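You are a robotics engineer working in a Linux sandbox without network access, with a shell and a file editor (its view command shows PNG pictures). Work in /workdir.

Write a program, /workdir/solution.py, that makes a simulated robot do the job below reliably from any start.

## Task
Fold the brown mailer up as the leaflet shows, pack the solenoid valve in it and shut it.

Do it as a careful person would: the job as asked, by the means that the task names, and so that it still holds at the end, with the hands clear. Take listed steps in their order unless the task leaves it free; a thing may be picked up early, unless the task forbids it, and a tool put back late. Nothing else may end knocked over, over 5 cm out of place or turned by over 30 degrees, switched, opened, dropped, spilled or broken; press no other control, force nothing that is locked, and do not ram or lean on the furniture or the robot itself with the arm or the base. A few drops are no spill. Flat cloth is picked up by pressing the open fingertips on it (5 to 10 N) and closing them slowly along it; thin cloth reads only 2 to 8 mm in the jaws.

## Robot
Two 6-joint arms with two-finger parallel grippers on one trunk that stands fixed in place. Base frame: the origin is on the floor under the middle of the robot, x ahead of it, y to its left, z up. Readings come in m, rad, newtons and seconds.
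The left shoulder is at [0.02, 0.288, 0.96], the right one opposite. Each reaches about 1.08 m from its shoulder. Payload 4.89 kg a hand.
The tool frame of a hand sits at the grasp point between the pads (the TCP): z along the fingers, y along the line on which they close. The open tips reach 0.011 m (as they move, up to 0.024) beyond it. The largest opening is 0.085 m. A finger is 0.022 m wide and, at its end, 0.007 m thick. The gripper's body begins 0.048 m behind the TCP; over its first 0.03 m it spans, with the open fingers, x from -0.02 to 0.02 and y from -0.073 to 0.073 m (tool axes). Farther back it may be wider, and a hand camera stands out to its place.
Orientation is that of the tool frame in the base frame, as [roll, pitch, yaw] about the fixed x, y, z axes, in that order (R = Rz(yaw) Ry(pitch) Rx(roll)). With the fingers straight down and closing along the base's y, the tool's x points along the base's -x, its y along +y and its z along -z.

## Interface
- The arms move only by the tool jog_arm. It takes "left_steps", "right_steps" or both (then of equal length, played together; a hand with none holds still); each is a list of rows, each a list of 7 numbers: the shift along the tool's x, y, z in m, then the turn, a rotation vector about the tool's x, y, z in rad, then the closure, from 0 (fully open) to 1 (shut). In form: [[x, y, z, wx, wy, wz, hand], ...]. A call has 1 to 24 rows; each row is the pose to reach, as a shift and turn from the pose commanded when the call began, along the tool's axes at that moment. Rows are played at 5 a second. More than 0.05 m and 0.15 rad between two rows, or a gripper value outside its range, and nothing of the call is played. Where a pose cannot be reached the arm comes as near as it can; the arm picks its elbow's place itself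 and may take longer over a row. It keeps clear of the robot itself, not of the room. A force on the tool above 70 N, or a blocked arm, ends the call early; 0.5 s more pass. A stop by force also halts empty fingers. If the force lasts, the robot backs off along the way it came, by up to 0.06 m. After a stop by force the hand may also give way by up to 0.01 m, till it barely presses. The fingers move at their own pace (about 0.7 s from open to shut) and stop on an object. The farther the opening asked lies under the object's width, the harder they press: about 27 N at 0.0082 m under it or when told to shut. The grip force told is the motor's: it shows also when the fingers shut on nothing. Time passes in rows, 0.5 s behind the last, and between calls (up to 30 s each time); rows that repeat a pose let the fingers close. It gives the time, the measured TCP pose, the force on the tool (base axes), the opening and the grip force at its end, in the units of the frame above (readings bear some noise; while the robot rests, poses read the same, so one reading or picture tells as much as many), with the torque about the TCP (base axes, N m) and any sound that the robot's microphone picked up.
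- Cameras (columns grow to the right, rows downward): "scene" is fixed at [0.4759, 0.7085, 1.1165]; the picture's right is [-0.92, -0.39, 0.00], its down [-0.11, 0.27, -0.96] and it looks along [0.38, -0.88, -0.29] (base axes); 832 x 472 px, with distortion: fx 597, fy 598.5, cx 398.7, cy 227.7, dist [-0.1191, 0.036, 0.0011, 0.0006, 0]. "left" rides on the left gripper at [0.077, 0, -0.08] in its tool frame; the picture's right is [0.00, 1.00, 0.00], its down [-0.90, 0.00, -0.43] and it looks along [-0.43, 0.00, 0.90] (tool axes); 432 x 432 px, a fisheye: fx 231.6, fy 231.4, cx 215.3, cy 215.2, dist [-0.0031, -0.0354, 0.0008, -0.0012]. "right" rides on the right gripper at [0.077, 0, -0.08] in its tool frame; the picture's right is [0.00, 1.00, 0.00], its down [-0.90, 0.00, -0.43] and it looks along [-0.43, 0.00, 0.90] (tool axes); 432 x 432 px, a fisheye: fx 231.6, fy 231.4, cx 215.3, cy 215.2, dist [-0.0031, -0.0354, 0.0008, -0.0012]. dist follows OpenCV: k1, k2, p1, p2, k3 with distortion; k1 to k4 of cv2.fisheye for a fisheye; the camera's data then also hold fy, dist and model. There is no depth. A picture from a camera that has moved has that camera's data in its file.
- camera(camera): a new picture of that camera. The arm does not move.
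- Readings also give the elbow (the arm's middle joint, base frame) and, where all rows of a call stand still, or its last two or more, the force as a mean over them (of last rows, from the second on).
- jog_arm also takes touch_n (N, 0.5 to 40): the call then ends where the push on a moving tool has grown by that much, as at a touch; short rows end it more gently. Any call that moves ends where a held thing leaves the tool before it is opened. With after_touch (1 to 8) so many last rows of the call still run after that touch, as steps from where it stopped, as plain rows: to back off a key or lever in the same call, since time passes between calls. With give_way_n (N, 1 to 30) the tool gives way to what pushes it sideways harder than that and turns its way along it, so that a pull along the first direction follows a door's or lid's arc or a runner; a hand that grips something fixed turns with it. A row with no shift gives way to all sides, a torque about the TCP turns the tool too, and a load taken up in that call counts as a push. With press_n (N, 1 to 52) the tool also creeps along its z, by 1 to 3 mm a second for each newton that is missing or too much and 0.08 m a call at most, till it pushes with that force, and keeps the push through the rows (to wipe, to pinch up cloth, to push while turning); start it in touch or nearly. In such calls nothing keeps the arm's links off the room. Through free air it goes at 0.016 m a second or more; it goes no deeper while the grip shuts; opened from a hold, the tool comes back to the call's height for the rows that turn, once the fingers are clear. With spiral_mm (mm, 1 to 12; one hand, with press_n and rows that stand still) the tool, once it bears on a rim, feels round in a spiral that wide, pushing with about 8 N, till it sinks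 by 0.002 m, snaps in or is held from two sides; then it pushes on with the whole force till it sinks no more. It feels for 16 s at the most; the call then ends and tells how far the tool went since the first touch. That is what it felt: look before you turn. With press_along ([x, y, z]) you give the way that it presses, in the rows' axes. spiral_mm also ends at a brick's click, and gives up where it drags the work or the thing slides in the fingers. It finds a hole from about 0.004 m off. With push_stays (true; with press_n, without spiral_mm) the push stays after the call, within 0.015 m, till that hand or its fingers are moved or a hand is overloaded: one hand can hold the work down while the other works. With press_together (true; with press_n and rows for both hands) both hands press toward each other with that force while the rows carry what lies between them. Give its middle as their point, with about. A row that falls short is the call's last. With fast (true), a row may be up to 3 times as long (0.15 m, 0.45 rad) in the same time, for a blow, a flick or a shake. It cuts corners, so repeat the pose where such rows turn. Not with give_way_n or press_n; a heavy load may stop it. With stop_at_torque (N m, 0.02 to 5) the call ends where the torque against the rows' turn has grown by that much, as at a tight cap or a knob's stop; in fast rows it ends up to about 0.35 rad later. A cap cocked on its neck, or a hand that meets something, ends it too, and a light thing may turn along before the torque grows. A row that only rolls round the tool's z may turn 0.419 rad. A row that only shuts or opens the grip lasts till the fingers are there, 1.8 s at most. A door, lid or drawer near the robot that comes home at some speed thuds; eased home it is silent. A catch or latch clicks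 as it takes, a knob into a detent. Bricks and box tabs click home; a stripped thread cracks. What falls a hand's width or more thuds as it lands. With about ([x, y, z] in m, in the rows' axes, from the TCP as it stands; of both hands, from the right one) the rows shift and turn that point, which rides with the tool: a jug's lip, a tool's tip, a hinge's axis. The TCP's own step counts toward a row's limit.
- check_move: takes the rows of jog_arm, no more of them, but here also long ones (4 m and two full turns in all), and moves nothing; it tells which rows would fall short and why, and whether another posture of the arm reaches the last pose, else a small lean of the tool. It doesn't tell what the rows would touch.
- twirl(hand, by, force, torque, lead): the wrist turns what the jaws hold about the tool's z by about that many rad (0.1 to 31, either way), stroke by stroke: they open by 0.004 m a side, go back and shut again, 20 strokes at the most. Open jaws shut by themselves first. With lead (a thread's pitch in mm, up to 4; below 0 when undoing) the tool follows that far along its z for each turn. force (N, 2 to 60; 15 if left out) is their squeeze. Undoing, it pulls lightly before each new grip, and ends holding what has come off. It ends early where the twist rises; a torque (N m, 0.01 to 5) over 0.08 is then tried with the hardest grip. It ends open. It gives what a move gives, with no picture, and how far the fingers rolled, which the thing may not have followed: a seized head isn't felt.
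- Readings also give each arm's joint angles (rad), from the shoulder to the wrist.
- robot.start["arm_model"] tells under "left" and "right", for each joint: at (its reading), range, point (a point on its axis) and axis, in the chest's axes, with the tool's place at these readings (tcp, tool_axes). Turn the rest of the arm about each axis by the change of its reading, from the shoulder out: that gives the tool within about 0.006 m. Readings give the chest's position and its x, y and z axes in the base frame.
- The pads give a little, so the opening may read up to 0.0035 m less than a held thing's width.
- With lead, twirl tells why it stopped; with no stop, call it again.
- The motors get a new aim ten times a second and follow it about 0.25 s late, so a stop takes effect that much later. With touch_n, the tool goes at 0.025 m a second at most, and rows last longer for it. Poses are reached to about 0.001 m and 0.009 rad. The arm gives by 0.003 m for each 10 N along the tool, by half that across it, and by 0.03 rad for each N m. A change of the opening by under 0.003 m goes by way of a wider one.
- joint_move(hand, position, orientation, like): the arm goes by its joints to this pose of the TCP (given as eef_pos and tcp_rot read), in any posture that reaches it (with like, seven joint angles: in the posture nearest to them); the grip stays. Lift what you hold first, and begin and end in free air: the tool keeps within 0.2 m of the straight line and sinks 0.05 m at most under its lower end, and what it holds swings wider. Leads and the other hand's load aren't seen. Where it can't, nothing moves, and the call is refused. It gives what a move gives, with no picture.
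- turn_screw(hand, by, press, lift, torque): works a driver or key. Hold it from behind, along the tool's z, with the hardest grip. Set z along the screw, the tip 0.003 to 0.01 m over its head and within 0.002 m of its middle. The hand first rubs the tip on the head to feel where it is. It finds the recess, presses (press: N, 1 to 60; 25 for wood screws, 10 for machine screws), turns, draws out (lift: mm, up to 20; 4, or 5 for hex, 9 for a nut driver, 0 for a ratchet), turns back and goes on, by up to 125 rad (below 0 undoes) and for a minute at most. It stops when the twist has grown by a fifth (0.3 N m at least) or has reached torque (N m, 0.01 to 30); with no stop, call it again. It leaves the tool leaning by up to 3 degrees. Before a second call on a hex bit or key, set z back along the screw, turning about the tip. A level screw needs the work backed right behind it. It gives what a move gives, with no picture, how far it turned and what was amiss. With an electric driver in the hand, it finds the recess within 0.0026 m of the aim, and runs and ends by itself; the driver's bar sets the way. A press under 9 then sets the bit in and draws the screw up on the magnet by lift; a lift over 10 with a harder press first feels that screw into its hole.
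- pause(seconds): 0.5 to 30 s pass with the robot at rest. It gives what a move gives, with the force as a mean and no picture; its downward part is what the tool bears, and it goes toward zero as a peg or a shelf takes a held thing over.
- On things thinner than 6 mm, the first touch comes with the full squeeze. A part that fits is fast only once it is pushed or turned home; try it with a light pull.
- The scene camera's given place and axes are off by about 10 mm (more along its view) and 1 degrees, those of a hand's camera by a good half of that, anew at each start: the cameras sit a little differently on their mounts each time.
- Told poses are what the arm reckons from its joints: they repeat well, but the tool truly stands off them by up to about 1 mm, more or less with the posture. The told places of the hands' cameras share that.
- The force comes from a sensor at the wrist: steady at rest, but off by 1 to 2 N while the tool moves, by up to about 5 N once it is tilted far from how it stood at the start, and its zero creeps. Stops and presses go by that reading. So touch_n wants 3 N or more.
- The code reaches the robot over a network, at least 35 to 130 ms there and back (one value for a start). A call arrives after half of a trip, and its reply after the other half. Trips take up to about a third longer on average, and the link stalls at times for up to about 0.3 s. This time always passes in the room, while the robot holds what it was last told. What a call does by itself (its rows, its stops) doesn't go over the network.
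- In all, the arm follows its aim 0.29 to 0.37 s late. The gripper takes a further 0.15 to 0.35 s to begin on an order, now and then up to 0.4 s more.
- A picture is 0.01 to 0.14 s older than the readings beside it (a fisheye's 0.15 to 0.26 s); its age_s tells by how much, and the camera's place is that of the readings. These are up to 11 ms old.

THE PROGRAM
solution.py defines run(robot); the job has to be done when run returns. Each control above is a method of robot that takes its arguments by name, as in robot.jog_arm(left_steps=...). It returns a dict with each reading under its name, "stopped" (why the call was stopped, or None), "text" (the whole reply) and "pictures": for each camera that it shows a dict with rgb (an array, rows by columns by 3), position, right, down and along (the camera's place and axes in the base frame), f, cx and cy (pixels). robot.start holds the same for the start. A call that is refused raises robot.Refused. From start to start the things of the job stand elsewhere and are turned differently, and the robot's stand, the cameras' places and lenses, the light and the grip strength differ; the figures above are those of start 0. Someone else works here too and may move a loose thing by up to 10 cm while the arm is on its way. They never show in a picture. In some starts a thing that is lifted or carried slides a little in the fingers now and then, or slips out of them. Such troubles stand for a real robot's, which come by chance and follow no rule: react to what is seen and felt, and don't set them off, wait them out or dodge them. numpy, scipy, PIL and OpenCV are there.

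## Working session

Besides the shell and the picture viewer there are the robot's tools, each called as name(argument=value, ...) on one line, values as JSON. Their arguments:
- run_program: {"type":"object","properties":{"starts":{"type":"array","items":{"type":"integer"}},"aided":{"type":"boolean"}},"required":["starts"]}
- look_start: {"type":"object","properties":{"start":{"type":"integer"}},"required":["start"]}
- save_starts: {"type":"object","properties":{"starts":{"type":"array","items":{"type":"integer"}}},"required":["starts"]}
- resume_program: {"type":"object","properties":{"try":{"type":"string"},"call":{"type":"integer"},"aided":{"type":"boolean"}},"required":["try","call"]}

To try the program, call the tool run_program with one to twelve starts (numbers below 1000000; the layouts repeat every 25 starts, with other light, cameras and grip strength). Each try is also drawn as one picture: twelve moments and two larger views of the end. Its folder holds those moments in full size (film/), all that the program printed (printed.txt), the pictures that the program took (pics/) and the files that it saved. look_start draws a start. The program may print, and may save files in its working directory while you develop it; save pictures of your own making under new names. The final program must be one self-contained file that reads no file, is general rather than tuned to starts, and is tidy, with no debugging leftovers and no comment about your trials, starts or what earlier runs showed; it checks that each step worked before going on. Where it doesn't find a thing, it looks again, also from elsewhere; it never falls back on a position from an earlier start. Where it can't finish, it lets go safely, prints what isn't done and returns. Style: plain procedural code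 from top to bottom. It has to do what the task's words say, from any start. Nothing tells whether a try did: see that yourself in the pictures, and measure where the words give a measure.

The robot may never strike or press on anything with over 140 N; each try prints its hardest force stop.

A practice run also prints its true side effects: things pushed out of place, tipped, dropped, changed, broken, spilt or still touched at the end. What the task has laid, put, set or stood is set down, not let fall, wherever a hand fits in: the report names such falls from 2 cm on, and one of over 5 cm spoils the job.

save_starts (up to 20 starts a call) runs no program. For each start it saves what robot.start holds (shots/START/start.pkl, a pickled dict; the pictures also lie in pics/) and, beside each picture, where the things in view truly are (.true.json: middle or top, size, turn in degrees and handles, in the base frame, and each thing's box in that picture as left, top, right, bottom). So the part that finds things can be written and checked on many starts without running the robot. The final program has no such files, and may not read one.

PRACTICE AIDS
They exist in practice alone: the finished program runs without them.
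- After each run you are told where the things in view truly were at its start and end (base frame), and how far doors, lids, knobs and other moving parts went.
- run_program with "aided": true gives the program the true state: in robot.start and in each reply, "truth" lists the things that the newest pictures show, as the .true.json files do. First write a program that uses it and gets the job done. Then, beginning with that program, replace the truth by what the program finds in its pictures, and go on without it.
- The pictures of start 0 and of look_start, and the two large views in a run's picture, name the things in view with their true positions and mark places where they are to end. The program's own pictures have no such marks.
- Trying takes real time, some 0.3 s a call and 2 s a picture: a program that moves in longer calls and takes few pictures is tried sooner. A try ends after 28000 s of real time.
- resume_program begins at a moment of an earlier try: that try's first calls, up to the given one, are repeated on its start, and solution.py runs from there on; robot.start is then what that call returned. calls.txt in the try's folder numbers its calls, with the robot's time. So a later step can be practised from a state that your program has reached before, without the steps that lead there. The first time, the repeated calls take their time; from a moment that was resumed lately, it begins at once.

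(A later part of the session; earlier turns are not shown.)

View /workdir/tmp/second_075.png

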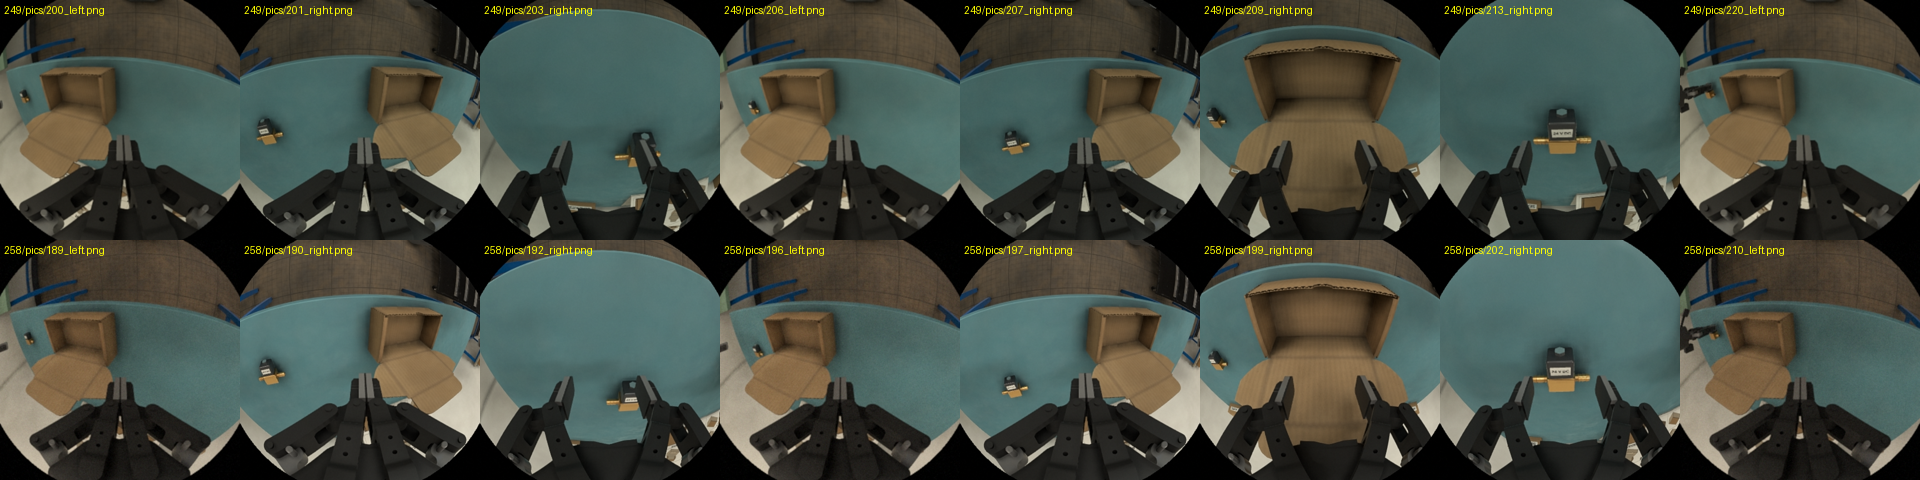

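```bash
cd /workdir && sed -n 1,400p solution.py
```

```text
"""Folds the mailer, packs the solenoid valve in it and shuts it.

The blank is slid to the table's front edge, where a finger can get under its panels.
Places on it are given in mm in its own frame M: x to the right, y towards the lid, z up from the table.
A pose is a pair: the tool frame in the base frame, and the closure of the fingers.
"""
import re
from types import SimpleNamespace

import cv2
import numpy as np
from scipy.spatial.transform import Rotation

TABLE = 0.740
OPENING = 85.4
HANDS = ('left', 'right')
SIGN = {'left': -1, 'right': 1}
OTHER = {'left': 'right', 'right': 'left'}
UP = np.array([0, 0, 1.0])
RIGHT_SHOULDER = np.array([0.06, -0.42, TABLE])

S = SimpleNamespace()


class Failed(Exception):
    """A step cannot be finished."""


# ---------------------------------------------------------------- geometry

def unit(v):
    return np.asarray(v, float) / np.linalg.norm(v)


def rot(axis, degrees):
    return Rotation.from_rotvec(unit(axis) * np.radians(degrees)).as_matrix()


def frame(R=np.eye(3), p=(0, 0, 0)):
    T = np.eye(4)
    T[:3, :3], T[:3, 3] = R, p
    return T


def lying(x, y, yaw):
    """The frame of a thing that lies on the table."""
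    return frame(rot(UP, yaw), [x, y, TABLE])


def yaw_of(T):
    return np.degrees(np.arctan2(T[1, 0], T[0, 0]))


def wrap(degrees):
    return (degrees + 180) % 360 - 180


def to_base(M, mm):
    return np.asarray(mm, float) / 1000 @ M[:3, :3].T + M[:3, 3]


def to_local(M, points):
    return (np.asarray(points, float) - M[:3, 3]) @ M[:3, :3] * 1000


def gap(A, B):
    return np.linalg.norm(A[:3, 3] - B[:3, 3]), Rotation.from_matrix(A[:3, :3].T @ B[:3, :3]).magnitude()


def between(A, B, t):
    turn = Rotation.from_matrix(A[:3, :3].T @ B[:3, :3]).as_rotvec()
    return frame(A[:3, :3] @ Rotation.from_rotvec(turn * t).as_matrix(), A[:3, 3] + t * (B[:3, 3] - A[:3, 3]))


# ---------------------------------------------------------------- hand poses

def tip_reach(width):
    """How far (mm) the fingertips stand beyond the TCP at an opening."""
    return np.sqrt(57.5 ** 2 - (width / 2 - 5.7) ** 2) - 33


def lean(side, tilt, roll=0):
    """Tool axes of a hand that leans towards the azimuth `side`; at roll 0 its camera is on the low side."""
    return rot(UP, side) @ rot([0, 1, 0], tilt) @ np.diag([1.0, -1, -1]) @ rot(UP, roll)


def sided(hand, side, tilt, roll=0):
    """lean() as written for the right hand, mirrored for the left."""
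    return lean(side, tilt, roll) if hand == 'right' else lean(180 - side, tilt, -roll)


def tool(M, tip, axes, width=0):
    """The pose with the middle of the fingertips at `tip`."""
    return M @ frame(axes, (np.asarray(tip, float) - axes[:, 2] * tip_reach(width)) / 1000), 1 - width / OPENING


def touch(M, point, normal, axes):
    """The pose in which the shut fingertips just touch a plane."""
    x, y, z = np.abs(unit(normal) @ axes)
    return tool(M, np.asarray(point, float) + unit(normal) * (11 * x + max(7.5 * y, 13.5 * y - 10 * z)), axes)


def raised(pose, mm):
    return frame(p=UP * mm / 1000) @ pose[0], pose[1]


def drawn(pose, mm):
    return pose[0] @ frame(p=-UP * mm / 1000), pose[1]


def opened(pose, width):
    return pose[0], 1 - width / OPENING


# ---------------------------------------------------------------- moving

def measured(hand):
    return frame(Rotation.from_euler('xyz', S.last[hand + '_tcp_rot']).as_matrix(), S.last[hand + '_eef_pos'])


def opening(hand):
    return S.last[hand + '_width'] * 1000


def tip_height(hand):
    return (to_base(measured(hand), UP * tip_reach(opening(hand)))[2] - TABLE) * 1000


def resync(hand):
    S.aim[hand] = measured(hand), S.aim[hand][1]


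def interpolate(ways, step):
    """Rows that take the hands through their poses together, in steps that jog_arm accepts."""
    rows, at = [], {hand: S.aim[hand] for hand in ways}
    for i in range(max(map(len, ways.values()))):
        to = {hand: way[min(i, len(way) - 1)] for hand, way in ways.items()}
        gaps = np.array([gap(at[hand][0], to[hand][0]) for hand in ways])
        count = max(1, int(np.ceil((gaps / [step / 1000, 0.14]).max() - 0.01)))
        for t in np.arange(1, count + 1) / count:
            rows.append({hand: (between(at[hand][0], to[hand][0], t), at[hand][1] + t * (to[hand][1] - at[hand][1])) for hand in ways})
        at = to
    return rows


def as_step(hand, pose):
    T = np.linalg.inv(S.aim[hand][0]) @ pose[0]
    return [*T[:3, 3].tolist(), *Rotation.from_matrix(T[:3, :3]).as_rotvec().tolist(), float(np.clip(pose[1], 0, 1))]


def move(step=40, rest=0, carrying=False, **options):
    """Takes `left` and `right` through a pose or a list of poses; False where a touch or a lost load ended it."""
    ways = {hand: options.pop(hand) for hand in HANDS if hand in options}
    rows = interpolate({hand: way if isinstance(way, list) else [way] for hand, way in ways.items()}, step)
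    rows += rows[-1:] * rest
    while rows:
        rows = interpolate({hand: [row[hand] for row in rows] for hand in ways}, step)
        call, rows = rows[:24], rows[24:]
        S.last = S.robot.jog_arm(**{hand + '_steps': [as_step(hand, row[hand]) for row in call] for hand in ways}, **options)
        S.clicks += ''.join(re.findall('heard:.*', S.last['text'])).count('click')
        S.aim.update(call[-1])
        stopped = S.last['stopped']
        for hand in ways:
            if stopped or 'press_n' in options or hand + ' hand out of reach' in S.last['text']:
                resync(hand)
        if not stopped:
            continue
        lost = 'left the tool' in stopped
        if lost and not carrying:
            rows = call[max(1, int(re.search(r'row (\d+)', stopped)[1]) - 1):] + rows
        elif lost or 'touch_n' in options:
            return False
        else:
            raise Failed('an arm was stopped: ' + stopped)
    return True


def wait(seconds):
    S.last = S.robot.pause(seconds=seconds)


def press(hand, newtons):
    """Presses straight down, and keeps doing so until the hand is moved."""
    down = S.aim[hand][0][:3, :3].T @ -UP
    move(**{hand: S.aim[hand]}, rest=6, press_n=newtons, push_stays=True, press_along=down.tolist())


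def let_go(hand, mm=25):
    """Lifts a pressing hand; the arm's give is gone then, so its aim is known again."""
    move(**{hand: raised(S.aim[hand], mm)}, rest=2)
    resync(hand)


# ---------------------------------------------------------------- the mailer's shape

THICK = 3


def mirrored(half):
    return half + [(-x, y) for x, y in half[::-1]]


def mailer_parts():
    """name -> (parent, a point of the crease, its axis, outline when flat)"""
    parts = {'base': (None, None, None, mirrored([(93.2, -54), (93.2, 54)])),
             'front wall': ('base', (0, -54), (-1, 0, 0), mirrored([(90, -108.6), (90, -54)])),
             'back wall': ('base', (0, 54), (1, 0, 0), mirrored([(90, 54), (90, 108.5)])),
             'lid': ('back wall', (0, 108.5), (1, 0, 0), mirrored([(82, 108.5), (82, 213.5)])),
             'tuck flap': ('lid', (0, 213.5), (1, 0, 0), mirrored([(78, 213.5), (78, 242), (75.5, 251.5), (68.5, 258.7), (59, 261.3)]))}
    ear = [(90, 57.2), (135, 57.2), (139.8, 61), (139.8, 91.5), (115, 106.3), (90, 107.2)]
    sides = {'front ear': ('front wall', 90, [(x, -y) for x, y in ear]),
             'back ear': ('back wall', 90, ear),
             'outer wall': ('base', 93.2, [(93.2, -55.3), (148.2, -55.3), (148.2, 55.3), (93.2, 55.3)]),
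             'wall top': ('outer wall', 148.2, [(148.2, -51.5), (155, -51.5), (155, 51.5), (148.2, 51.5)]),
             'inner wall': ('wall top', 155, [(155, -51.5), (207.6, -48.7), (207.6, 48.7), (155, 51.5)]),
             'wing': ('lid', 82, [(82, 111.5), (92, 114.5), (102, 121.5), (111, 131.5), (120, 143.5), (128, 156), (128, 191), (82, 207)])}
    for side, s in SIGN.items():
        for name, (parent, x, outline) in sides.items():
            parent = f'{side} {parent}' if parent in sides else parent
            parts[f'{side} {name}'] = parent, (s * x, 0), (0, -s, 0), [(s * a, b) for a, b in outline]
    return parts


def shape(parts):
    """Adds points along each part's rim, with the rim's outward direction."""
    model = {}
    for name, (parent, point, axis, outline) in parts.items():
        corners = np.array(outline, float)
        rim, outward = [], []
        for a, b in zip(corners, np.roll(corners, -1, 0)):
            count = int(np.linalg.norm(b - a) / 4) + 1
            normal = unit([b[1] - a[1], a[0] - b[0], 0])
            rim += [[*(a + (b - a) * (i + 0.5) / count), 0] for i in range(count)]
            outward += [normal * np.sign(normal[:2] @ (a - corners.mean(0)))] * count
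        model[name] = SimpleNamespace(parent=parent, point=point, axis=axis, corners=corners, rim=np.array(rim), outward=np.array(outward))
    return model


MAILER = shape(mailer_parts())


def part_frames(M, fold):
    """For each part, what takes its flat coordinates (mm) to the base frame."""
    frames = {}
    for name, part in MAILER.items():
        if part.parent is None:
            frames[name] = M @ np.diag([0.001, 0.001, 0.001, 1]) @ frame(p=UP * THICK / 2)
        elif name in fold:
            R, p = rot(part.axis, fold[name]), np.array([*part.point, 0.0])
            frames[name] = frames[part.parent] @ frame(R, p - R @ p)
        else:
            frames[name] = frames[part.parent]
    return frames


def placed(F, points):
    return points @ F[:3, :3].T + F[:3, 3]


# ---------------------------------------------------------------- seeing

TABLE_COLOUR = np.array([79, 111, 112])
HIDDEN, TOP, FLOOR, CARD, GREY = range(5)


def as_view(hand, picture):
    """A hand camera's picture, balanced on the table's colour, with its pixels sorted into classes."""
    rgb = cv2.GaussianBlur(picture['rgb'].astype(np.float32), (0, 0), 0.7) + 1
    contrast = lambda a, b: (rgb[..., a] - rgb[..., b]) / (rgb[..., a] + rgb[..., b])
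    teal = (contrast(0, 1) < -0.1) & (abs(contrast(1, 2)) < 0.08) & (rgb[..., 1] > 40)
    if teal.sum() > 2000:
        rgb *= (TABLE_COLOUR / np.median(rgb[teal], 0)).astype(np.float32)
    warm, lit = contrast(0, 2), rgb.max(2) > 25
    kind = np.full(warm.shape, GREY, np.uint8)
    kind[lit & (contrast(0, 1) < -0.09) & (abs(contrast(1, 2)) < 0.08)] = TOP
    kind[lit & (warm > 0.08) & (warm < 0.19) & (rgb[..., 0] < 95)] = FLOOR
    kind[lit & ((warm > 0.22) | (warm > 0.15) & (rgb[..., 0] > 105))] = CARD
    kind[cv2.morphologyEx(np.uint8(kind == GREY), cv2.MORPH_TOPHAT, np.ones((5, 5))) > 0] = HIDDEN
    kind[np.hypot(*(np.indices(warm.shape) - 215)) > 235] = HIDDEN
    axes = np.column_stack([picture[key] for key in ('right', 'down', 'along')])
    view = SimpleNamespace(hand=hand, told=frame(axes, picture['position']), warm=warm, bright=rgb.max(2), kind=kind, dist=picture['dist'],
                           focal=np.array([picture['f'], picture['fy']]), centre=np.array([picture['cx'], picture['cy']]))
    inner, tip = opening(hand) / 2 - 3, tip_reach(opening(hand)) + 4
    finger = [(inner, tip), (inner + 19, tip), (inner + 19, tip - 36), (inner + 38, tip - 42), (inner + 45, -90), (-1, -90), (-1, -50), (inner, tip - 44)]
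    for side in (-1, 1):
        for x in (-13, 0, 13, 18):
            cv2.fillPoly(kind, [np.int32(project(view, to_base(measured(hand), [(x, side * y, z) for y, z in finger])))], HIDDEN)
    return view


def look(hands=HANDS):
    return [as_view(hand, S.robot.camera(camera=hand)['pictures'][hand]) for hand in hands]


def camera_frame(view, mounts=None):
    mount = (mounts or S.mounts)[view.hand]
    return view.told @ frame(Rotation.from_rotvec(np.radians(mount[3:])).as_matrix(), mount[:3] / 1000)


def project(view, points, mounts=None):
    C = camera_frame(view, mounts)
    P = (points - C[:3, 3]) @ C[:3, :3]
    r = np.hypot(P[..., 0], P[..., 1]) + 1e-9
    angle = np.minimum(np.arctan2(r, P[..., 2]), 1.35)
    bent = angle * np.polyval([*view.dist[::-1], 1], angle ** 2)
    return P[..., :2] * (bent / r)[..., None] * view.focal + view.centre


def sample(image, pixels, way=cv2.INTER_NEAREST):
    return cv2.remap(image, pixels.astype(np.float32), None, way)


def table_grid(xs, ys, mm):
    """Points over the table at a height; rows run along y."""
    return np.stack(np.broadcast_arrays(xs[None, :], ys[:, None], TABLE + mm / 1000), -1)


def seen_at(view, points):
    """The pixel classes at points that the camera does not see too obliquely."""
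    sight = camera_frame(view)[:3, 3] - points
    return sample(view.kind, project(view, points)) * (np.hypot(sight[..., 0], sight[..., 1]) < 1.6 * sight[..., 2])


def search(views, layers, xs, ys, yaws):
    """Tries a template at every place and turn; a layer is (points in mm, their height, the worth of each pixel class)."""
    cell = (xs[1] - xs[0]) * 1000
    half = int(max(np.linalg.norm(points, axis=1).max() for points, _, _ in layers) / cell) + 2
    wide = [np.arange(-half, len(v) + half) * cell / 1000 + v[0] for v in (xs, ys)]
    maps = [np.float32(sum(np.array(worth)[seen_at(view, table_grid(*wide, z))] for view in views)) for _, z, worth in layers]
    best = -np.inf, None
    for yaw in yaws:
        score = 0
        for (points, _, _), evidence in zip(layers, maps):
            template = np.zeros((2 * half + 1,) * 2, np.float32)
            cells = np.round(points @ rot(UP, yaw)[:2, :2].T / cell).astype(int) + half
            np.add.at(template, (cells[:, 1], cells[:, 0]), 1)
            score = score + cv2.matchTemplate(evidence, template, cv2.TM_CCORR)
        row, column = np.unravel_index(score.argmax(), score.shape)
        if score[row, column] > best[0]:
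            best = score[row, column], lying(xs[column], ys[row], yaw)
    return best[0] / sum(len(points) for points, _, _ in layers), best[1]


def covered(view, frames):
    """The pixels that the mailer covers."""
    mask = np.zeros(view.kind.shape, np.uint8)
    for name, part in MAILER.items():
        for z in (-THICK / 2, THICK / 2):
            cv2.fillPoly(mask, [np.int32(project(view, placed(frames[name], part.rim + z * UP)) * 16)], 1, shift=4)
    return mask


def agreement(views, M, fold):
    frames = part_frames(M, fold)
    return sum(np.array([0, -1, -1, 1, -0.5])[view.kind[covered(view, frames) > 0]].sum() for view in views)


def outline_matches(view, frames, reach):
    """Where the mailer's silhouette stands against the table: per part, its points, their normals and the edge found along these."""
    mask, eye = covered(view, frames), camera_frame(view)[:3, 3]
    offsets = np.arange(-reach - 3, reach + 3.1, 0.5)
    matches = []
    for name, part in MAILER.items():
        F = frames[name]
        sight = placed(np.linalg.inv(F), eye) - part.rim
        rise = -np.sign(sight[:, 2] * (sight * part.outward).sum(1))[:, None] * UP
        points = part.rim + rise * THICK / 2
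        pixels, along, beyond = project(view, placed(F, np.stack([points, points + np.cross(UP, part.outward), points + part.outward + rise])))
        normals = (along - pixels)[:, ::-1] * [1, -1]
        normals *= (np.sign((normals * (beyond - pixels)).sum(1)) / (np.linalg.norm(normals, axis=1) + 1e-9))[:, None]
        line = pixels[:, None] + offsets[None, :, None] * normals[:, None]
        warm, kind = sample(view.warm, line, cv2.INTER_LINEAR), sample(view.kind, line)
        fall = (warm[:, 4:-8] - warm[:, 8:-4]) * ((kind[:, 1:-11] == CARD) & (kind[:, 11:-1] == TOP))
        peak = (fall * (1 - 0.5 * abs(offsets[6:-6]) / reach)).argmax(1)
        window = np.maximum(warm[:, 5:-7] - warm[:, 7:-5], 0) ** 2 * (abs(np.arange(fall.shape[1]) - peak[:, None]) <= 3)
        found = window @ offsets[6:-6] / (window.sum(1) + 1e-12)
        good = (fall.max(1) > 0.05) & (sample(mask, line[:, len(offsets) // 2 + 5][None])[0] == 0)
        if good.any():
            matches.append((name, points[good], normals[good], (pixels + found[:, None] * normals)[good]))
    return matches


def fit(views, M, fold, slack, calibrate=False):
    """Lays the mailer's silhouette on the pictures; gives its frame, its folds and how many points fit in each picture.

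    `slack` tells by how many degrees each fold may be off. With `calibrate` the cameras' mounts are found too.
    """
    names = list(slack)
    spread = np.array([20, 20, 8, *slack.values()] + [5, 5, 5, 0.6, 0.6, 0.6] * 2 * calibrate, float)

    def state(x):
        moved = M @ frame(rot(UP, x[2]), [x[0] / 1000, x[1] / 1000, 0])
        return moved, {**fold, **{name: fold.get(name, 0) + x[3 + i] for i, name in enumerate(names)}}

    def errors(x):
        frames = part_frames(*state(x))
        mounts = dict(zip(HANDS, x[-12:].reshape(2, 6))) if calibrate else None
        return [((project(view, np.vstack([placed(frames[name], points) for name, points, _, _ in found]), mounts)
                  - np.vstack([m[3] for m in found])) * np.vstack([m[2] for m in found])).sum(1) if found else np.zeros(0)
                for view, found in zip(views, matches)]
```

```bash
cd /workdir && sed -n 400,800p solution.py
```

```text
                for view, found in zip(views, matches)]

    x = np.zeros(len(spread))
    for reach in (12, 10, 7, 5, 3, 3):
        if calibrate:
            S.mounts = dict(zip(HANDS, x[-12:].reshape(2, 6)))
        matches = [outline_matches(view, part_frames(*state(x)), reach) for view in views]
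        error = np.concatenate(errors(x))
        slope = np.column_stack([(np.concatenate(errors(x + 0.01 * e)) - error) / 0.01 for e in np.eye(len(x))])
        change = np.zeros(len(x))
        for _ in range(4):
            weight = 0.5 / (1 + ((error + slope @ change) / (reach / 4)) ** 2)
            change = -np.linalg.solve(slope.T * weight @ slope + np.diag(spread ** -2), slope.T * weight @ error + x / spread ** 2)
        x = x + change
    return (*state(x), [int((abs(error) < 1).sum()) for error in errors(x)])


def face_points(part, spacing):
    low, high = part.corners.min(0), part.corners.max(0)
    grid = np.mgrid[low[0] + spacing / 2:high[0]:spacing, low[1] + spacing / 2:high[1]:spacing].reshape(2, -1).T
    return np.array([[x, y, 0] for x, y in grid if cv2.pointPolygonTest(np.float32(part.corners), (x, y), False) > 0])


def search_mailer(views, fold):
    """The flat blank may lie any way round; once folding has begun, its front is towards the robot."""
    frames = part_frames(np.eye(4), fold)
    points = np.vstack([placed(frames[name], face_points(part, 5)) for name, part in MAILER.items()]) * 1000
    levels = np.round(points[:, 2] / 15)
    layers = [(points[levels == level, :2], points[levels == level, 2].mean(), [0, -1, -0.5, 1, 0]) for level in np.unique(levels)]
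    return search(views, layers, np.arange(0.5, 1.05, 0.005), np.arange(-0.45, 0.45, 0.005), range(-130, -49, 5) if fold else range(0, 360, 5))


def valve_templates():
    """The valve's grey coil, brass body and barbs with the bare table round them: as it lies, and as it stands on end."""
    patch = lambda x, y0, y1: np.mgrid[-x:x + 1:3, y0:y1 + 1:3].reshape(2, -1).T
    brass, grey = [0, -1, 0, 1, -0.3], [0, -1, 0, -1, 1]
    barbs, around = patch(36, -3, 3), patch(48, -43, 41)
    barbs = barbs[abs(barbs[:, 0]) > 20]
    away = np.maximum(abs(around[:, 0]) - 17, abs(around[:, 1] + 2) - 28)
    beside = around[(away > 5) & (away < 15) & (abs(around[:, 1] + 15) > 11)][::2]
    rim = around[abs(abs(around).max(1) - 24) < 4][::2]
    return ([(patch(13.5, 0, 24), 26, grey), (patch(15, -28, -4), 27, brass), (barbs - [0, 15], 13, brass), (beside, 15, [0, 1, -1, -0.8, -1])],
            [(patch(13.5, -12, 12), 54, grey), (barbs, 14, brass), (rim, 54, [0, 1, -1, 0, -0.5])])


LYING, STANDING = valve_templates()


def span(middle, half, step):
    return middle + np.arange(-half, half + step / 2, step)


def find_valve(views, template=LYING, enough=0.63):
    """The valve's frame from the picture that shows it best, or None; a dark coil tells it from the leaflet's drawings."""
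    coil, height, _ = template[0]
    best = None
    for view in views:
        _, V = search([view], template, np.arange(S.edge, 1.08, 0.003), np.arange(-0.7, 0.45, 0.003), range(0, 360, 15))
        score, V = search([view], template, span(V[0, 3], 0.008, 0.001), span(V[1, 3], 0.008, 0.001), span(yaw_of(V), 18, 3))
        shade = np.percentile(sample(view.bright, project(view, to_base(V, np.insert(coil, 2, height, 1)[None]))), 25)
        if score > enough and shade < 100:
            enough, best = score, V
    return best


def table_edge(views):
    """Where along x the table's top begins, from cameras that stand over it."""
    xs, ys = np.arange(0.40, 0.85, 0.0005), np.arange(-0.35, 0.35, 0.005)
    found = []
    for view in views:
        pixels = project(view, table_grid(xs, ys, 0))
        warm, kind = sample(view.warm, pixels, cv2.INTER_LINEAR), sample(view.kind, pixels)
        fall = (warm[:, 8:-16] - warm[:, 16:-8]) * ((kind[:, :-24] == FLOOR) & (kind[:, 24:] == TOP))
        edge = xs[12:-12][fall.argmax(1)]
        found += list(edge[(fall.max(1) > 0.1) & (edge < camera_frame(view)[0, 3] - 0.01)])
    return np.median(found) if len(found) > 30 else None


# ---------------------------------------------------------------- sliding the blank

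FOLLOW_SHIFT, FOLLOW_TURN, FOLLOW_ONE = 0.68, 0.43, 0.85
SLIDING_PRESS = 12
MIDDLE = [0, 45, 0]


def sliders(middle, angle):
    """Both hands' poses over the blank, 160 mm apart."""
    F = lying(middle[0], middle[1], -90)
    return {hand: touch(F, rot(UP, angle) @ [SIGN[hand] * 80, 0, 4], UP, sided(hand, -50, 20)) for hand in HANDS}


def next_stroke(M, goal):
    """The shift and turn of the blank's middle for one stroke; long turns are made farther from the edge."""
    turn = wrap(yaw_of(goal) - yaw_of(M))
    shift = to_base(goal, MIDDLE) + [0.035 * (abs(turn) > 50), 0, 0] - to_base(M, MIDDLE)
    return shift * min(1, 0.12 / max(np.linalg.norm(shift), 1e-6)), np.clip(turn, -36, 36)


def stroke(M, shift, turn):
    """Two fingertips press on the blank and drag it; it follows only a part of their way."""
    drag, swing = shift / FOLLOW_SHIFT, turn / FOLLOW_TURN
    start = to_base(M, MIDDLE) - (drag - shift) / 2
    start[0] = max(start[0], S.edge + 0.015 + 0.08 * abs(np.sin(np.radians(swing / 2))) - min(drag[0], 0))
    path = [sliders(start + t * drag, (t - 0.5) * swing) for t in np.linspace(0, 1, 9)]
    down = (path[0]['left'][0][:3, :3].T @ -UP).tolist()
    move(**{hand: [raised(path[0][hand], mm) for mm in (70, 12, 0)] for hand in HANDS})
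    move(**path[0], rest=3, press_n=SLIDING_PRESS, press_along=down)
    sunk = {hand: (S.aim[hand][0] - path[0][hand][0])[2, 3] * 1000 for hand in HANDS}
    move(**{hand: [raised(row[hand], sunk[hand]) for row in path[1:]] for hand in HANDS}, press_n=SLIDING_PRESS, press_along=down)
    move(**{hand: raised(S.aim[hand], 50) for hand in HANDS}, rest=2)
    for hand in HANDS:
        resync(hand)


def drag(M, shift):
    """One fingertip presses on the base and drags the mailer, however far it is folded."""
    at = lambda z: touch(M, [0, 5, z], UP, lean(-90, 14))
    down = (at(0)[0][:3, :3].T @ -UP).tolist()
    move(left=lookout(frame(p=[0, max(shift[1], 0) / FOLLOW_ONE, 0]) @ M, 'left'), right=[at(130), at(60), at(5)])
    move(right=at(5), rest=4, press_n=SLIDING_PRESS, press_along=down)
    move(right=(frame(p=shift / FOLLOW_ONE) @ S.aim['right'][0], 1), step=10, press_n=SLIDING_PRESS, press_along=down)
    let_go('right', 130)


# ---------------------------------------------------------------- walls and ears

def lookout(M, hand):
    return tool(M, [SIGN[hand] * 175, -30, 165], sided(hand, -30, 25, 60))


def low_lookout(M, hand):
    """From here a lid that is ajar shows over the side walls."""
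    return tool(M, [SIGN[hand] * 175, -55, 85], sided(hand, -10, 32), OPENING)


def hold_base(M, hand, y):
    """The way of a hand that comes to hold the base down."""
    return [touch(M, [SIGN[hand] * x, v, z], UP, sided(hand, -20, 29, 70)) for x, v, z in ((60, -10, 110), (33, y, 60), (33, y, 6))]


def lid_lifter(M, angle):
    """The left fingertips behind the back wall and lid; they work their way in as these rise."""
    a = np.radians(angle)
    keys = [0, 40, 75, 90, 100, 110, 120, 140]
    x, out, behind, side, tilt = (np.interp(angle, keys, values) for values in (
        [-66, -55, -55, -55, -55, -60, -66, -66], [174, 174, 170, 165, 125, 80, 46, 44], [26, 24, 16, 10, 10, 11, 12, 11],
        [172, 175, 172, 150, 150, 150, 155, 165], [60, 60, 60, 58, 55, 48, 42, 35]))
    y, z = 54 + out * np.cos(a) + behind * np.sin(a), 1.5 + out * np.sin(a) - behind * np.cos(a)
    return tool(M, [x, y, max(z, 13)], lean(side, tilt, 180))


def fold_back_wall(M):
    """Pressing the overhanging front down tips the lid up, so that a finger gets under the tuck flap."""
    from_front = lambda y, z: touch(M, [0, y, z], UP, lean(-90, 60))
    beside = lambda z: tool(M, [-110, 228, z], lean(172, 60, 180))
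    move(left=[tool(M, [-160, 100, 110], lean(180, 30, -120)), beside(45), beside(16)], right=[from_front(-80, 80), from_front(-80, 30), from_front(-80, 5)])
    move(right=from_front(-80, -13), step=5)
    move(left=lid_lifter(M, 0))
    move(right=[from_front(-80, 25), from_front(10, 25), from_front(10, 5)], step=20)
    press('right', 25)
    move(left=[lid_lifter(M, a) for a in (*range(20, 80, 10), *range(80, 146, 5))])
    wait(4)
    move(left=[tool(M, [-70, 50, 56], lean(165, 45, 180)), tool(M, [-90, 85, 52], lean(165, 55, 180)), tool(M, [-170, 100, 70], lean(180, 55, 180))], step=20)
    let_go('right')
    move(left=[tool(M, [-200, 40, 110], lean(180, 40, -130)), lookout(M, 'left')], right=[from_front(-30, 60), lookout(M, 'right')])


def front_lifter(M, angle):
    a = np.radians(angle)
    out, behind = (np.interp(angle, [0, 40, 100, 140], values) for values in ([36, 38, 42, 42], [23, 13, 9, 2]))
    return tool(M, [-40, -54 - out * np.cos(a) - behind * np.sin(a), 1.5 + out * np.sin(a) - behind * np.cos(a)], lean(-90, np.interp(angle, [0, 40], [42, 50])))


def fold_front_wall(M):
    under = raised(front_lifter(M, 0), -22)
    move(left=[tool(M, [-110, -130, 90], lean(-90, 42)), drawn(under, 90), under], right=hold_base(M, 'right', 18))
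    press('right', 30)
    move(left=[front_lifter(M, a) for a in (*range(0, 140, 10), 141)])
    wait(4)
    move(left=[front_lifter(M, a) for a in range(130, 59, -10)] + [tool(M, [-100, -110, 50], lean(-90, 50))])
    leave_base(M, 'right')


def leave_base(M, holder):
    let_go(holder, 40)
    worker = OTHER[holder]
    move(**{holder: [hold_base(M, holder, 0)[0], lookout(M, holder)], worker: [raised(S.aim[worker], 60), lookout(M, worker)]})


def ear_pusher(M, hand, back, angle, clear=0):
    """The fingertips on the outside of an ear that is folded by `angle`."""
    s, t = SIGN[hand], 1 if back else -1
    wall, a = np.radians([78, angle])
    up, inward, out = np.array([0, t * np.cos(wall), np.sin(wall)]), np.array([0, -t * np.sin(wall), np.cos(wall)]), np.array([s, 0, 0])
    normal = out * np.sin(a) - inward * np.cos(a)
    point = np.array([s * 90, t * 54, 1.5]) + up * 18 + (out * np.cos(a) + inward * np.sin(a)) * 33 + normal * (1.5 + clear)
    side, tilt = (np.interp(angle, [0, 60, 110, 155], values) for values in (
        ([15, 0, -40, -70], [45, 42, 30, 22]) if back else ([-50, -20, 0, 20], [25, 22, 18, 10])))
    return touch(M, point, normal, sided(hand, side, tilt, 90 + side))


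def fold_ears(M, hand):
    """Card springs back by more than a third, so each ear is folded far over and held there."""
    holder = OTHER[hand]
    move(**{holder: hold_base(M, holder, 5), hand: tool(M, [SIGN[hand] * 200, 0, 90], sided(hand, 0, 30, 90))})
    press(holder, 25)
    for back in (True, False):
        start = ear_pusher(M, hand, back, 0, 12)
        move(**{hand: [drawn(start, 70), start] + [ear_pusher(M, hand, back, a) for a in (*range(0, 160, 15), 162)]})
        wait(4)
        move(**{hand: [ear_pusher(M, hand, back, a) for a in range(140, 79, -15)] + [drawn(ear_pusher(M, hand, back, 80), 70)]})
    leave_base(M, holder)


def side_lifter(M, hand, angle, edge):
    """The fingertips under a side flap, where it overhangs the table's edge at y = `edge`."""
    a = np.radians(angle)
    behind = np.interp(angle, [0, 45, 90], [23, 22, 16])
    x, z = 93.2 + 45 * np.cos(a) + behind * np.sin(a), 1.5 + 45 * np.sin(a) - behind * np.cos(a)
    y = np.interp(angle, [20, 60], [min(-44, edge - 13), -35])
    return tool(M, [SIGN[hand] * x, y, z], sided(hand, np.interp(angle, [0, 90], [-90, -70]), 55))


def raise_side(M, hand):
    holder = OTHER[hand]
    x = SIGN[hand] * 138
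    edge = (S.edge - to_base(M, [x, 0, 0])[0]) * 1000
    at = lambda angle: side_lifter(M, hand, angle, edge)
    move(**{holder: hold_base(M, holder, 5), hand: [tool(M, [x, y, z], lean(-90, 55)) for y, z in ((-95, 60), (-78, -28))]})
    press(holder, 25)
    move(**{hand: [raised(at(0), -6)] + [at(a) for a in range(0, 91, 10)]})
    wait(4)
    move(**{hand: [at(a) for a in range(80, 39, -10)] + [drawn(at(40), 60)]})
    leave_base(M, holder)


# ---------------------------------------------------------------- rolling the side walls in

ROLL_OVER = [(190, 62, 60), (163, 70, 60), (148, 84, 55), (128, 96, 50), (107, 100, 45), (87, 99, 40), (69, 92, 35), (60, 84, 32), (54, 76, 30)]
ROLL_DOWN = [(50, 64, 25), (48, 50, 15), (49, 36, 5), (49, 23, 0)]


def roller(M, hand, x, z, tilt, width=48):
    """Jaws astride a side wall, the inner fingertip at (x, z)."""
    s, a = SIGN[hand], np.radians(tilt)
    tip = [s * (x + np.cos(a) * width / 2), 0, z - np.sin(a) * width / 2]
    return tool(M, tip, rot([1, 0, 0], 8) @ sided(hand, 0, tilt, 90), width)


def on_roof(M, hand, z):
    """The fingertips flat across the top of a side wall."""
    return tool(M, [SIGN[hand] * 89, 0, z], sided(hand, 0, 0))


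def hold_ears(M, hand):
    """Pushing both ears of one side down stands the front and back wall upright."""
    at = lambda z, width: tool(M, [SIGN[hand] * 90, 0, z], sided(hand, 0, 0), width)
    move(**{hand: [at(110, 44), at(62, 44)]}, rest=1)
    for z, width in ((53, 44), (48, 38), (44, 30), (40, 20)):
        move(**{hand: at(z, width)}, rest=2)
    press(hand, 20)


def ease_ears(hand):
    """Lets the walls back by a few degrees, or their corners would get under the side wall's top."""
    goal = tip_height(hand) + 3.7
    move(**{hand: raised(S.aim[hand], 9)}, rest=2)
    for _ in range(4):
        if abs(goal - tip_height(hand)) > 0.5:
            move(**{hand: raised(S.aim[hand], goal - tip_height(hand))}, rest=2)


def squeeze_side(M, hand):
    """Closes the jaws on a side wall; the inner fingertip stays near the wall's foot, which rubs on the base."""
    at = lambda width: roller(M, hand, 95.5 - max(width, 10), np.interp(width, [26, 34, 42], [11.5, 15, 21]), 0, width)
    for widest in (42, 26, 26):
        move(**{hand: [at(width) for width in (*range(widest, 9, -4), 5)]}, rest=4)
        if opening(hand) < 12:
            return
        move(**{hand: at(30)}, rest=3)


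def roll_side(M, hand):
    """Rolls a side over its ears, squeezes the inner wall upright and presses its tabs into their slots."""
    holder, clicks, first = OTHER[hand], S.clicks, hand == HANDS[0]
    if S.fold[hand + ' outer wall'] < 70 and S.fold.get(hand + ' wall top', 0) + S.fold.get(hand + ' inner wall', 0) > 55:
        raise Failed('the side has sprung back curled')
    if S.fold[hand + ' outer wall'] < 36:
        raise_side(M, hand)
    if first:
        hold_ears(M, holder)
    else:
        move(**{holder: [on_roof(M, holder, 110), on_roof(M, holder, 60)]})
        press(holder, 25)
    over = [roller(M, hand, *key) for key in ROLL_OVER]
    move(**{hand: [tool(M, [SIGN[hand] * 220, -30, 100], sided(hand, -10, 55, 80), 48), over[0]]})
    move(**{hand: over[1:]}, step=10, rest=2)
    if first:
        ease_ears(holder)
    move(**{hand: [roller(M, hand, *key) for key in ROLL_DOWN]}, step=8)
    squeeze_side(M, hand)
    move(**{hand: roller(M, hand, 75, 12, 0, 30)}, rest=4)
    move(**{hand: [roller(M, hand, 75, 90, 0, 30), on_roof(M, hand, 90)]}, rest=4)
    move(**{hand: on_roof(M, hand, 62)})
    press(hand, 20)
    wait(1)
    let_go(hand)
    let_go(holder, 40)
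    move(**{h: [raised(S.aim[h], 40), lookout(M, h)] for h in HANDS})
    return S.clicks > clicks


# ---------------------------------------------------------------- the valve

def valve_grip(V):
    """The grip across the coil: the frame of the fingertips, and the hand's lean towards its camera and across that.

    The camera is turned towards the robot and away from the box; far out, the hand leans back to reach.
    """
    G = lying(*to_base(V, [0, 11, 0])[:2], yaw_of(V))
    if G[:2, 1] @ [1, 0.6] < 0:
        G = G @ frame(rot(UP, 180))
    shoulder = to_local(G, RIGHT_SHOULDER)
    need = np.degrees(np.arcsin(np.clip((np.linalg.norm(shoulder) - 890) / 260, 0, 0.45)))
    pitch, skew = max(15, -need * unit(shoulder)[1]), need * unit(shoulder)[0]
    return SimpleNamespace(frame=G, pitch=pitch, skew=skew, height=6 + 30 * abs(np.sin(np.radians(skew))), middle=to_local(G, V[:3, 3]))


def valve_hand(grip, G, z, width=0, skew=0):
    """The hand with the valve's underside `z` above the table."""
    return opened(tool(G, [0, 0, z + grip.height], rot([0, 1, 0], skew) @ lean(-90, grip.pitch), 30), width)


def lift_valve(at):
    """Lowers the open jaws over the coil, shuts them and lifts; `at` gives the hand's pose for a height and an opening."""
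    move(right=at(30))
    if move(right=at(0), touch_n=10) or tip_height('right') < 21:
        move(right=opened(S.aim['right'], 0), rest=4, carrying=True)
        S.carrying = 24 < opening('right') < 38
        if S.carrying and move(right=at(15, 0), carrying=True):
            return True
    release_valve()
    return False


def pick_valve(V):
    """Takes the valve off the table after a last look from close by; gives the grip, or None."""
    at = lambda z, width=62: valve_hand(grip, grip.frame, z, width, grip.skew)
    for _ in range(4):
        grip = valve_grip(V)
        move(right=[at(130), at(35)], rest=2)
        V, before = find_valve(look(['right']), enough=0.5), V
        if V is not None and gap(V, before)[0] < 0.012 and gap(V, before)[1] < 0.2:
            grip = valve_grip(V)
            return grip if lift_valve(at) else None
        move(right=at(130))
        if V is None:
            break
    return None


def release_valve():
    move(right=opened(S.aim['right'], 56), rest=3)
    S.carrying = False
    resync('right')
    move(right=raised(S.aim['right'], 130 - tip_height('right')))


def carry_valve(grip, F, points):
    """Carries the valve through points of the frame F; False if it slipped out."""
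    way = [valve_hand(grip, F @ frame(p=[x / 1000, (y - grip.middle[1]) / 1000, 0]), z) for x, y, z in points]
    if move(right=way, step=25, carrying=True) and opening('right') > 24:
        return True
    release_valve()
    return False


def put_valve(grip, F, floor, height):
    """Sets the valve down at the origin of F, by touch for the last `height` mm, since it may have slid in the fingers."""
    if not carry_valve(grip, F, [(0, 0, floor + height)]):
        return False
    move(right=raised(S.aim['right'], -height - 1.5), touch_n=10, carrying=True)
    release_valve()
    return True


def lay_valve_flat(V, F):
    """Takes a valve that has landed on end by its coil and tips it down at the origin of F."""
    G = V if V[:2, 1] @ [1, 0.6] > 0 else V @ frame(rot(UP, 180))
    at = lambda T, z, tilt, width=0: opened(tool(T, [0, 5, z], lean(-90, tilt), 30), width)
    move(right=[at(G, 150, 45, 62), at(G, 70, 45, 62)], rest=2)
    if move(right=at(G, 36, 45, 62), touch_n=10):
        move(right=at(G, 36, 45), rest=4, carrying=True)
        S.carrying = 24 < opening('right') < 38
        if S.carrying and move(right=[at(G, 50, 45), at(F, 50, 45), at(F, 45, 0), at(F, 30, -38)], carrying=True):
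            move(right=at(F, 11, -38), touch_n=10, carrying=True)
    release_valve()


def brace(M):
    """The left hand holds the box down by its left wall."""
```

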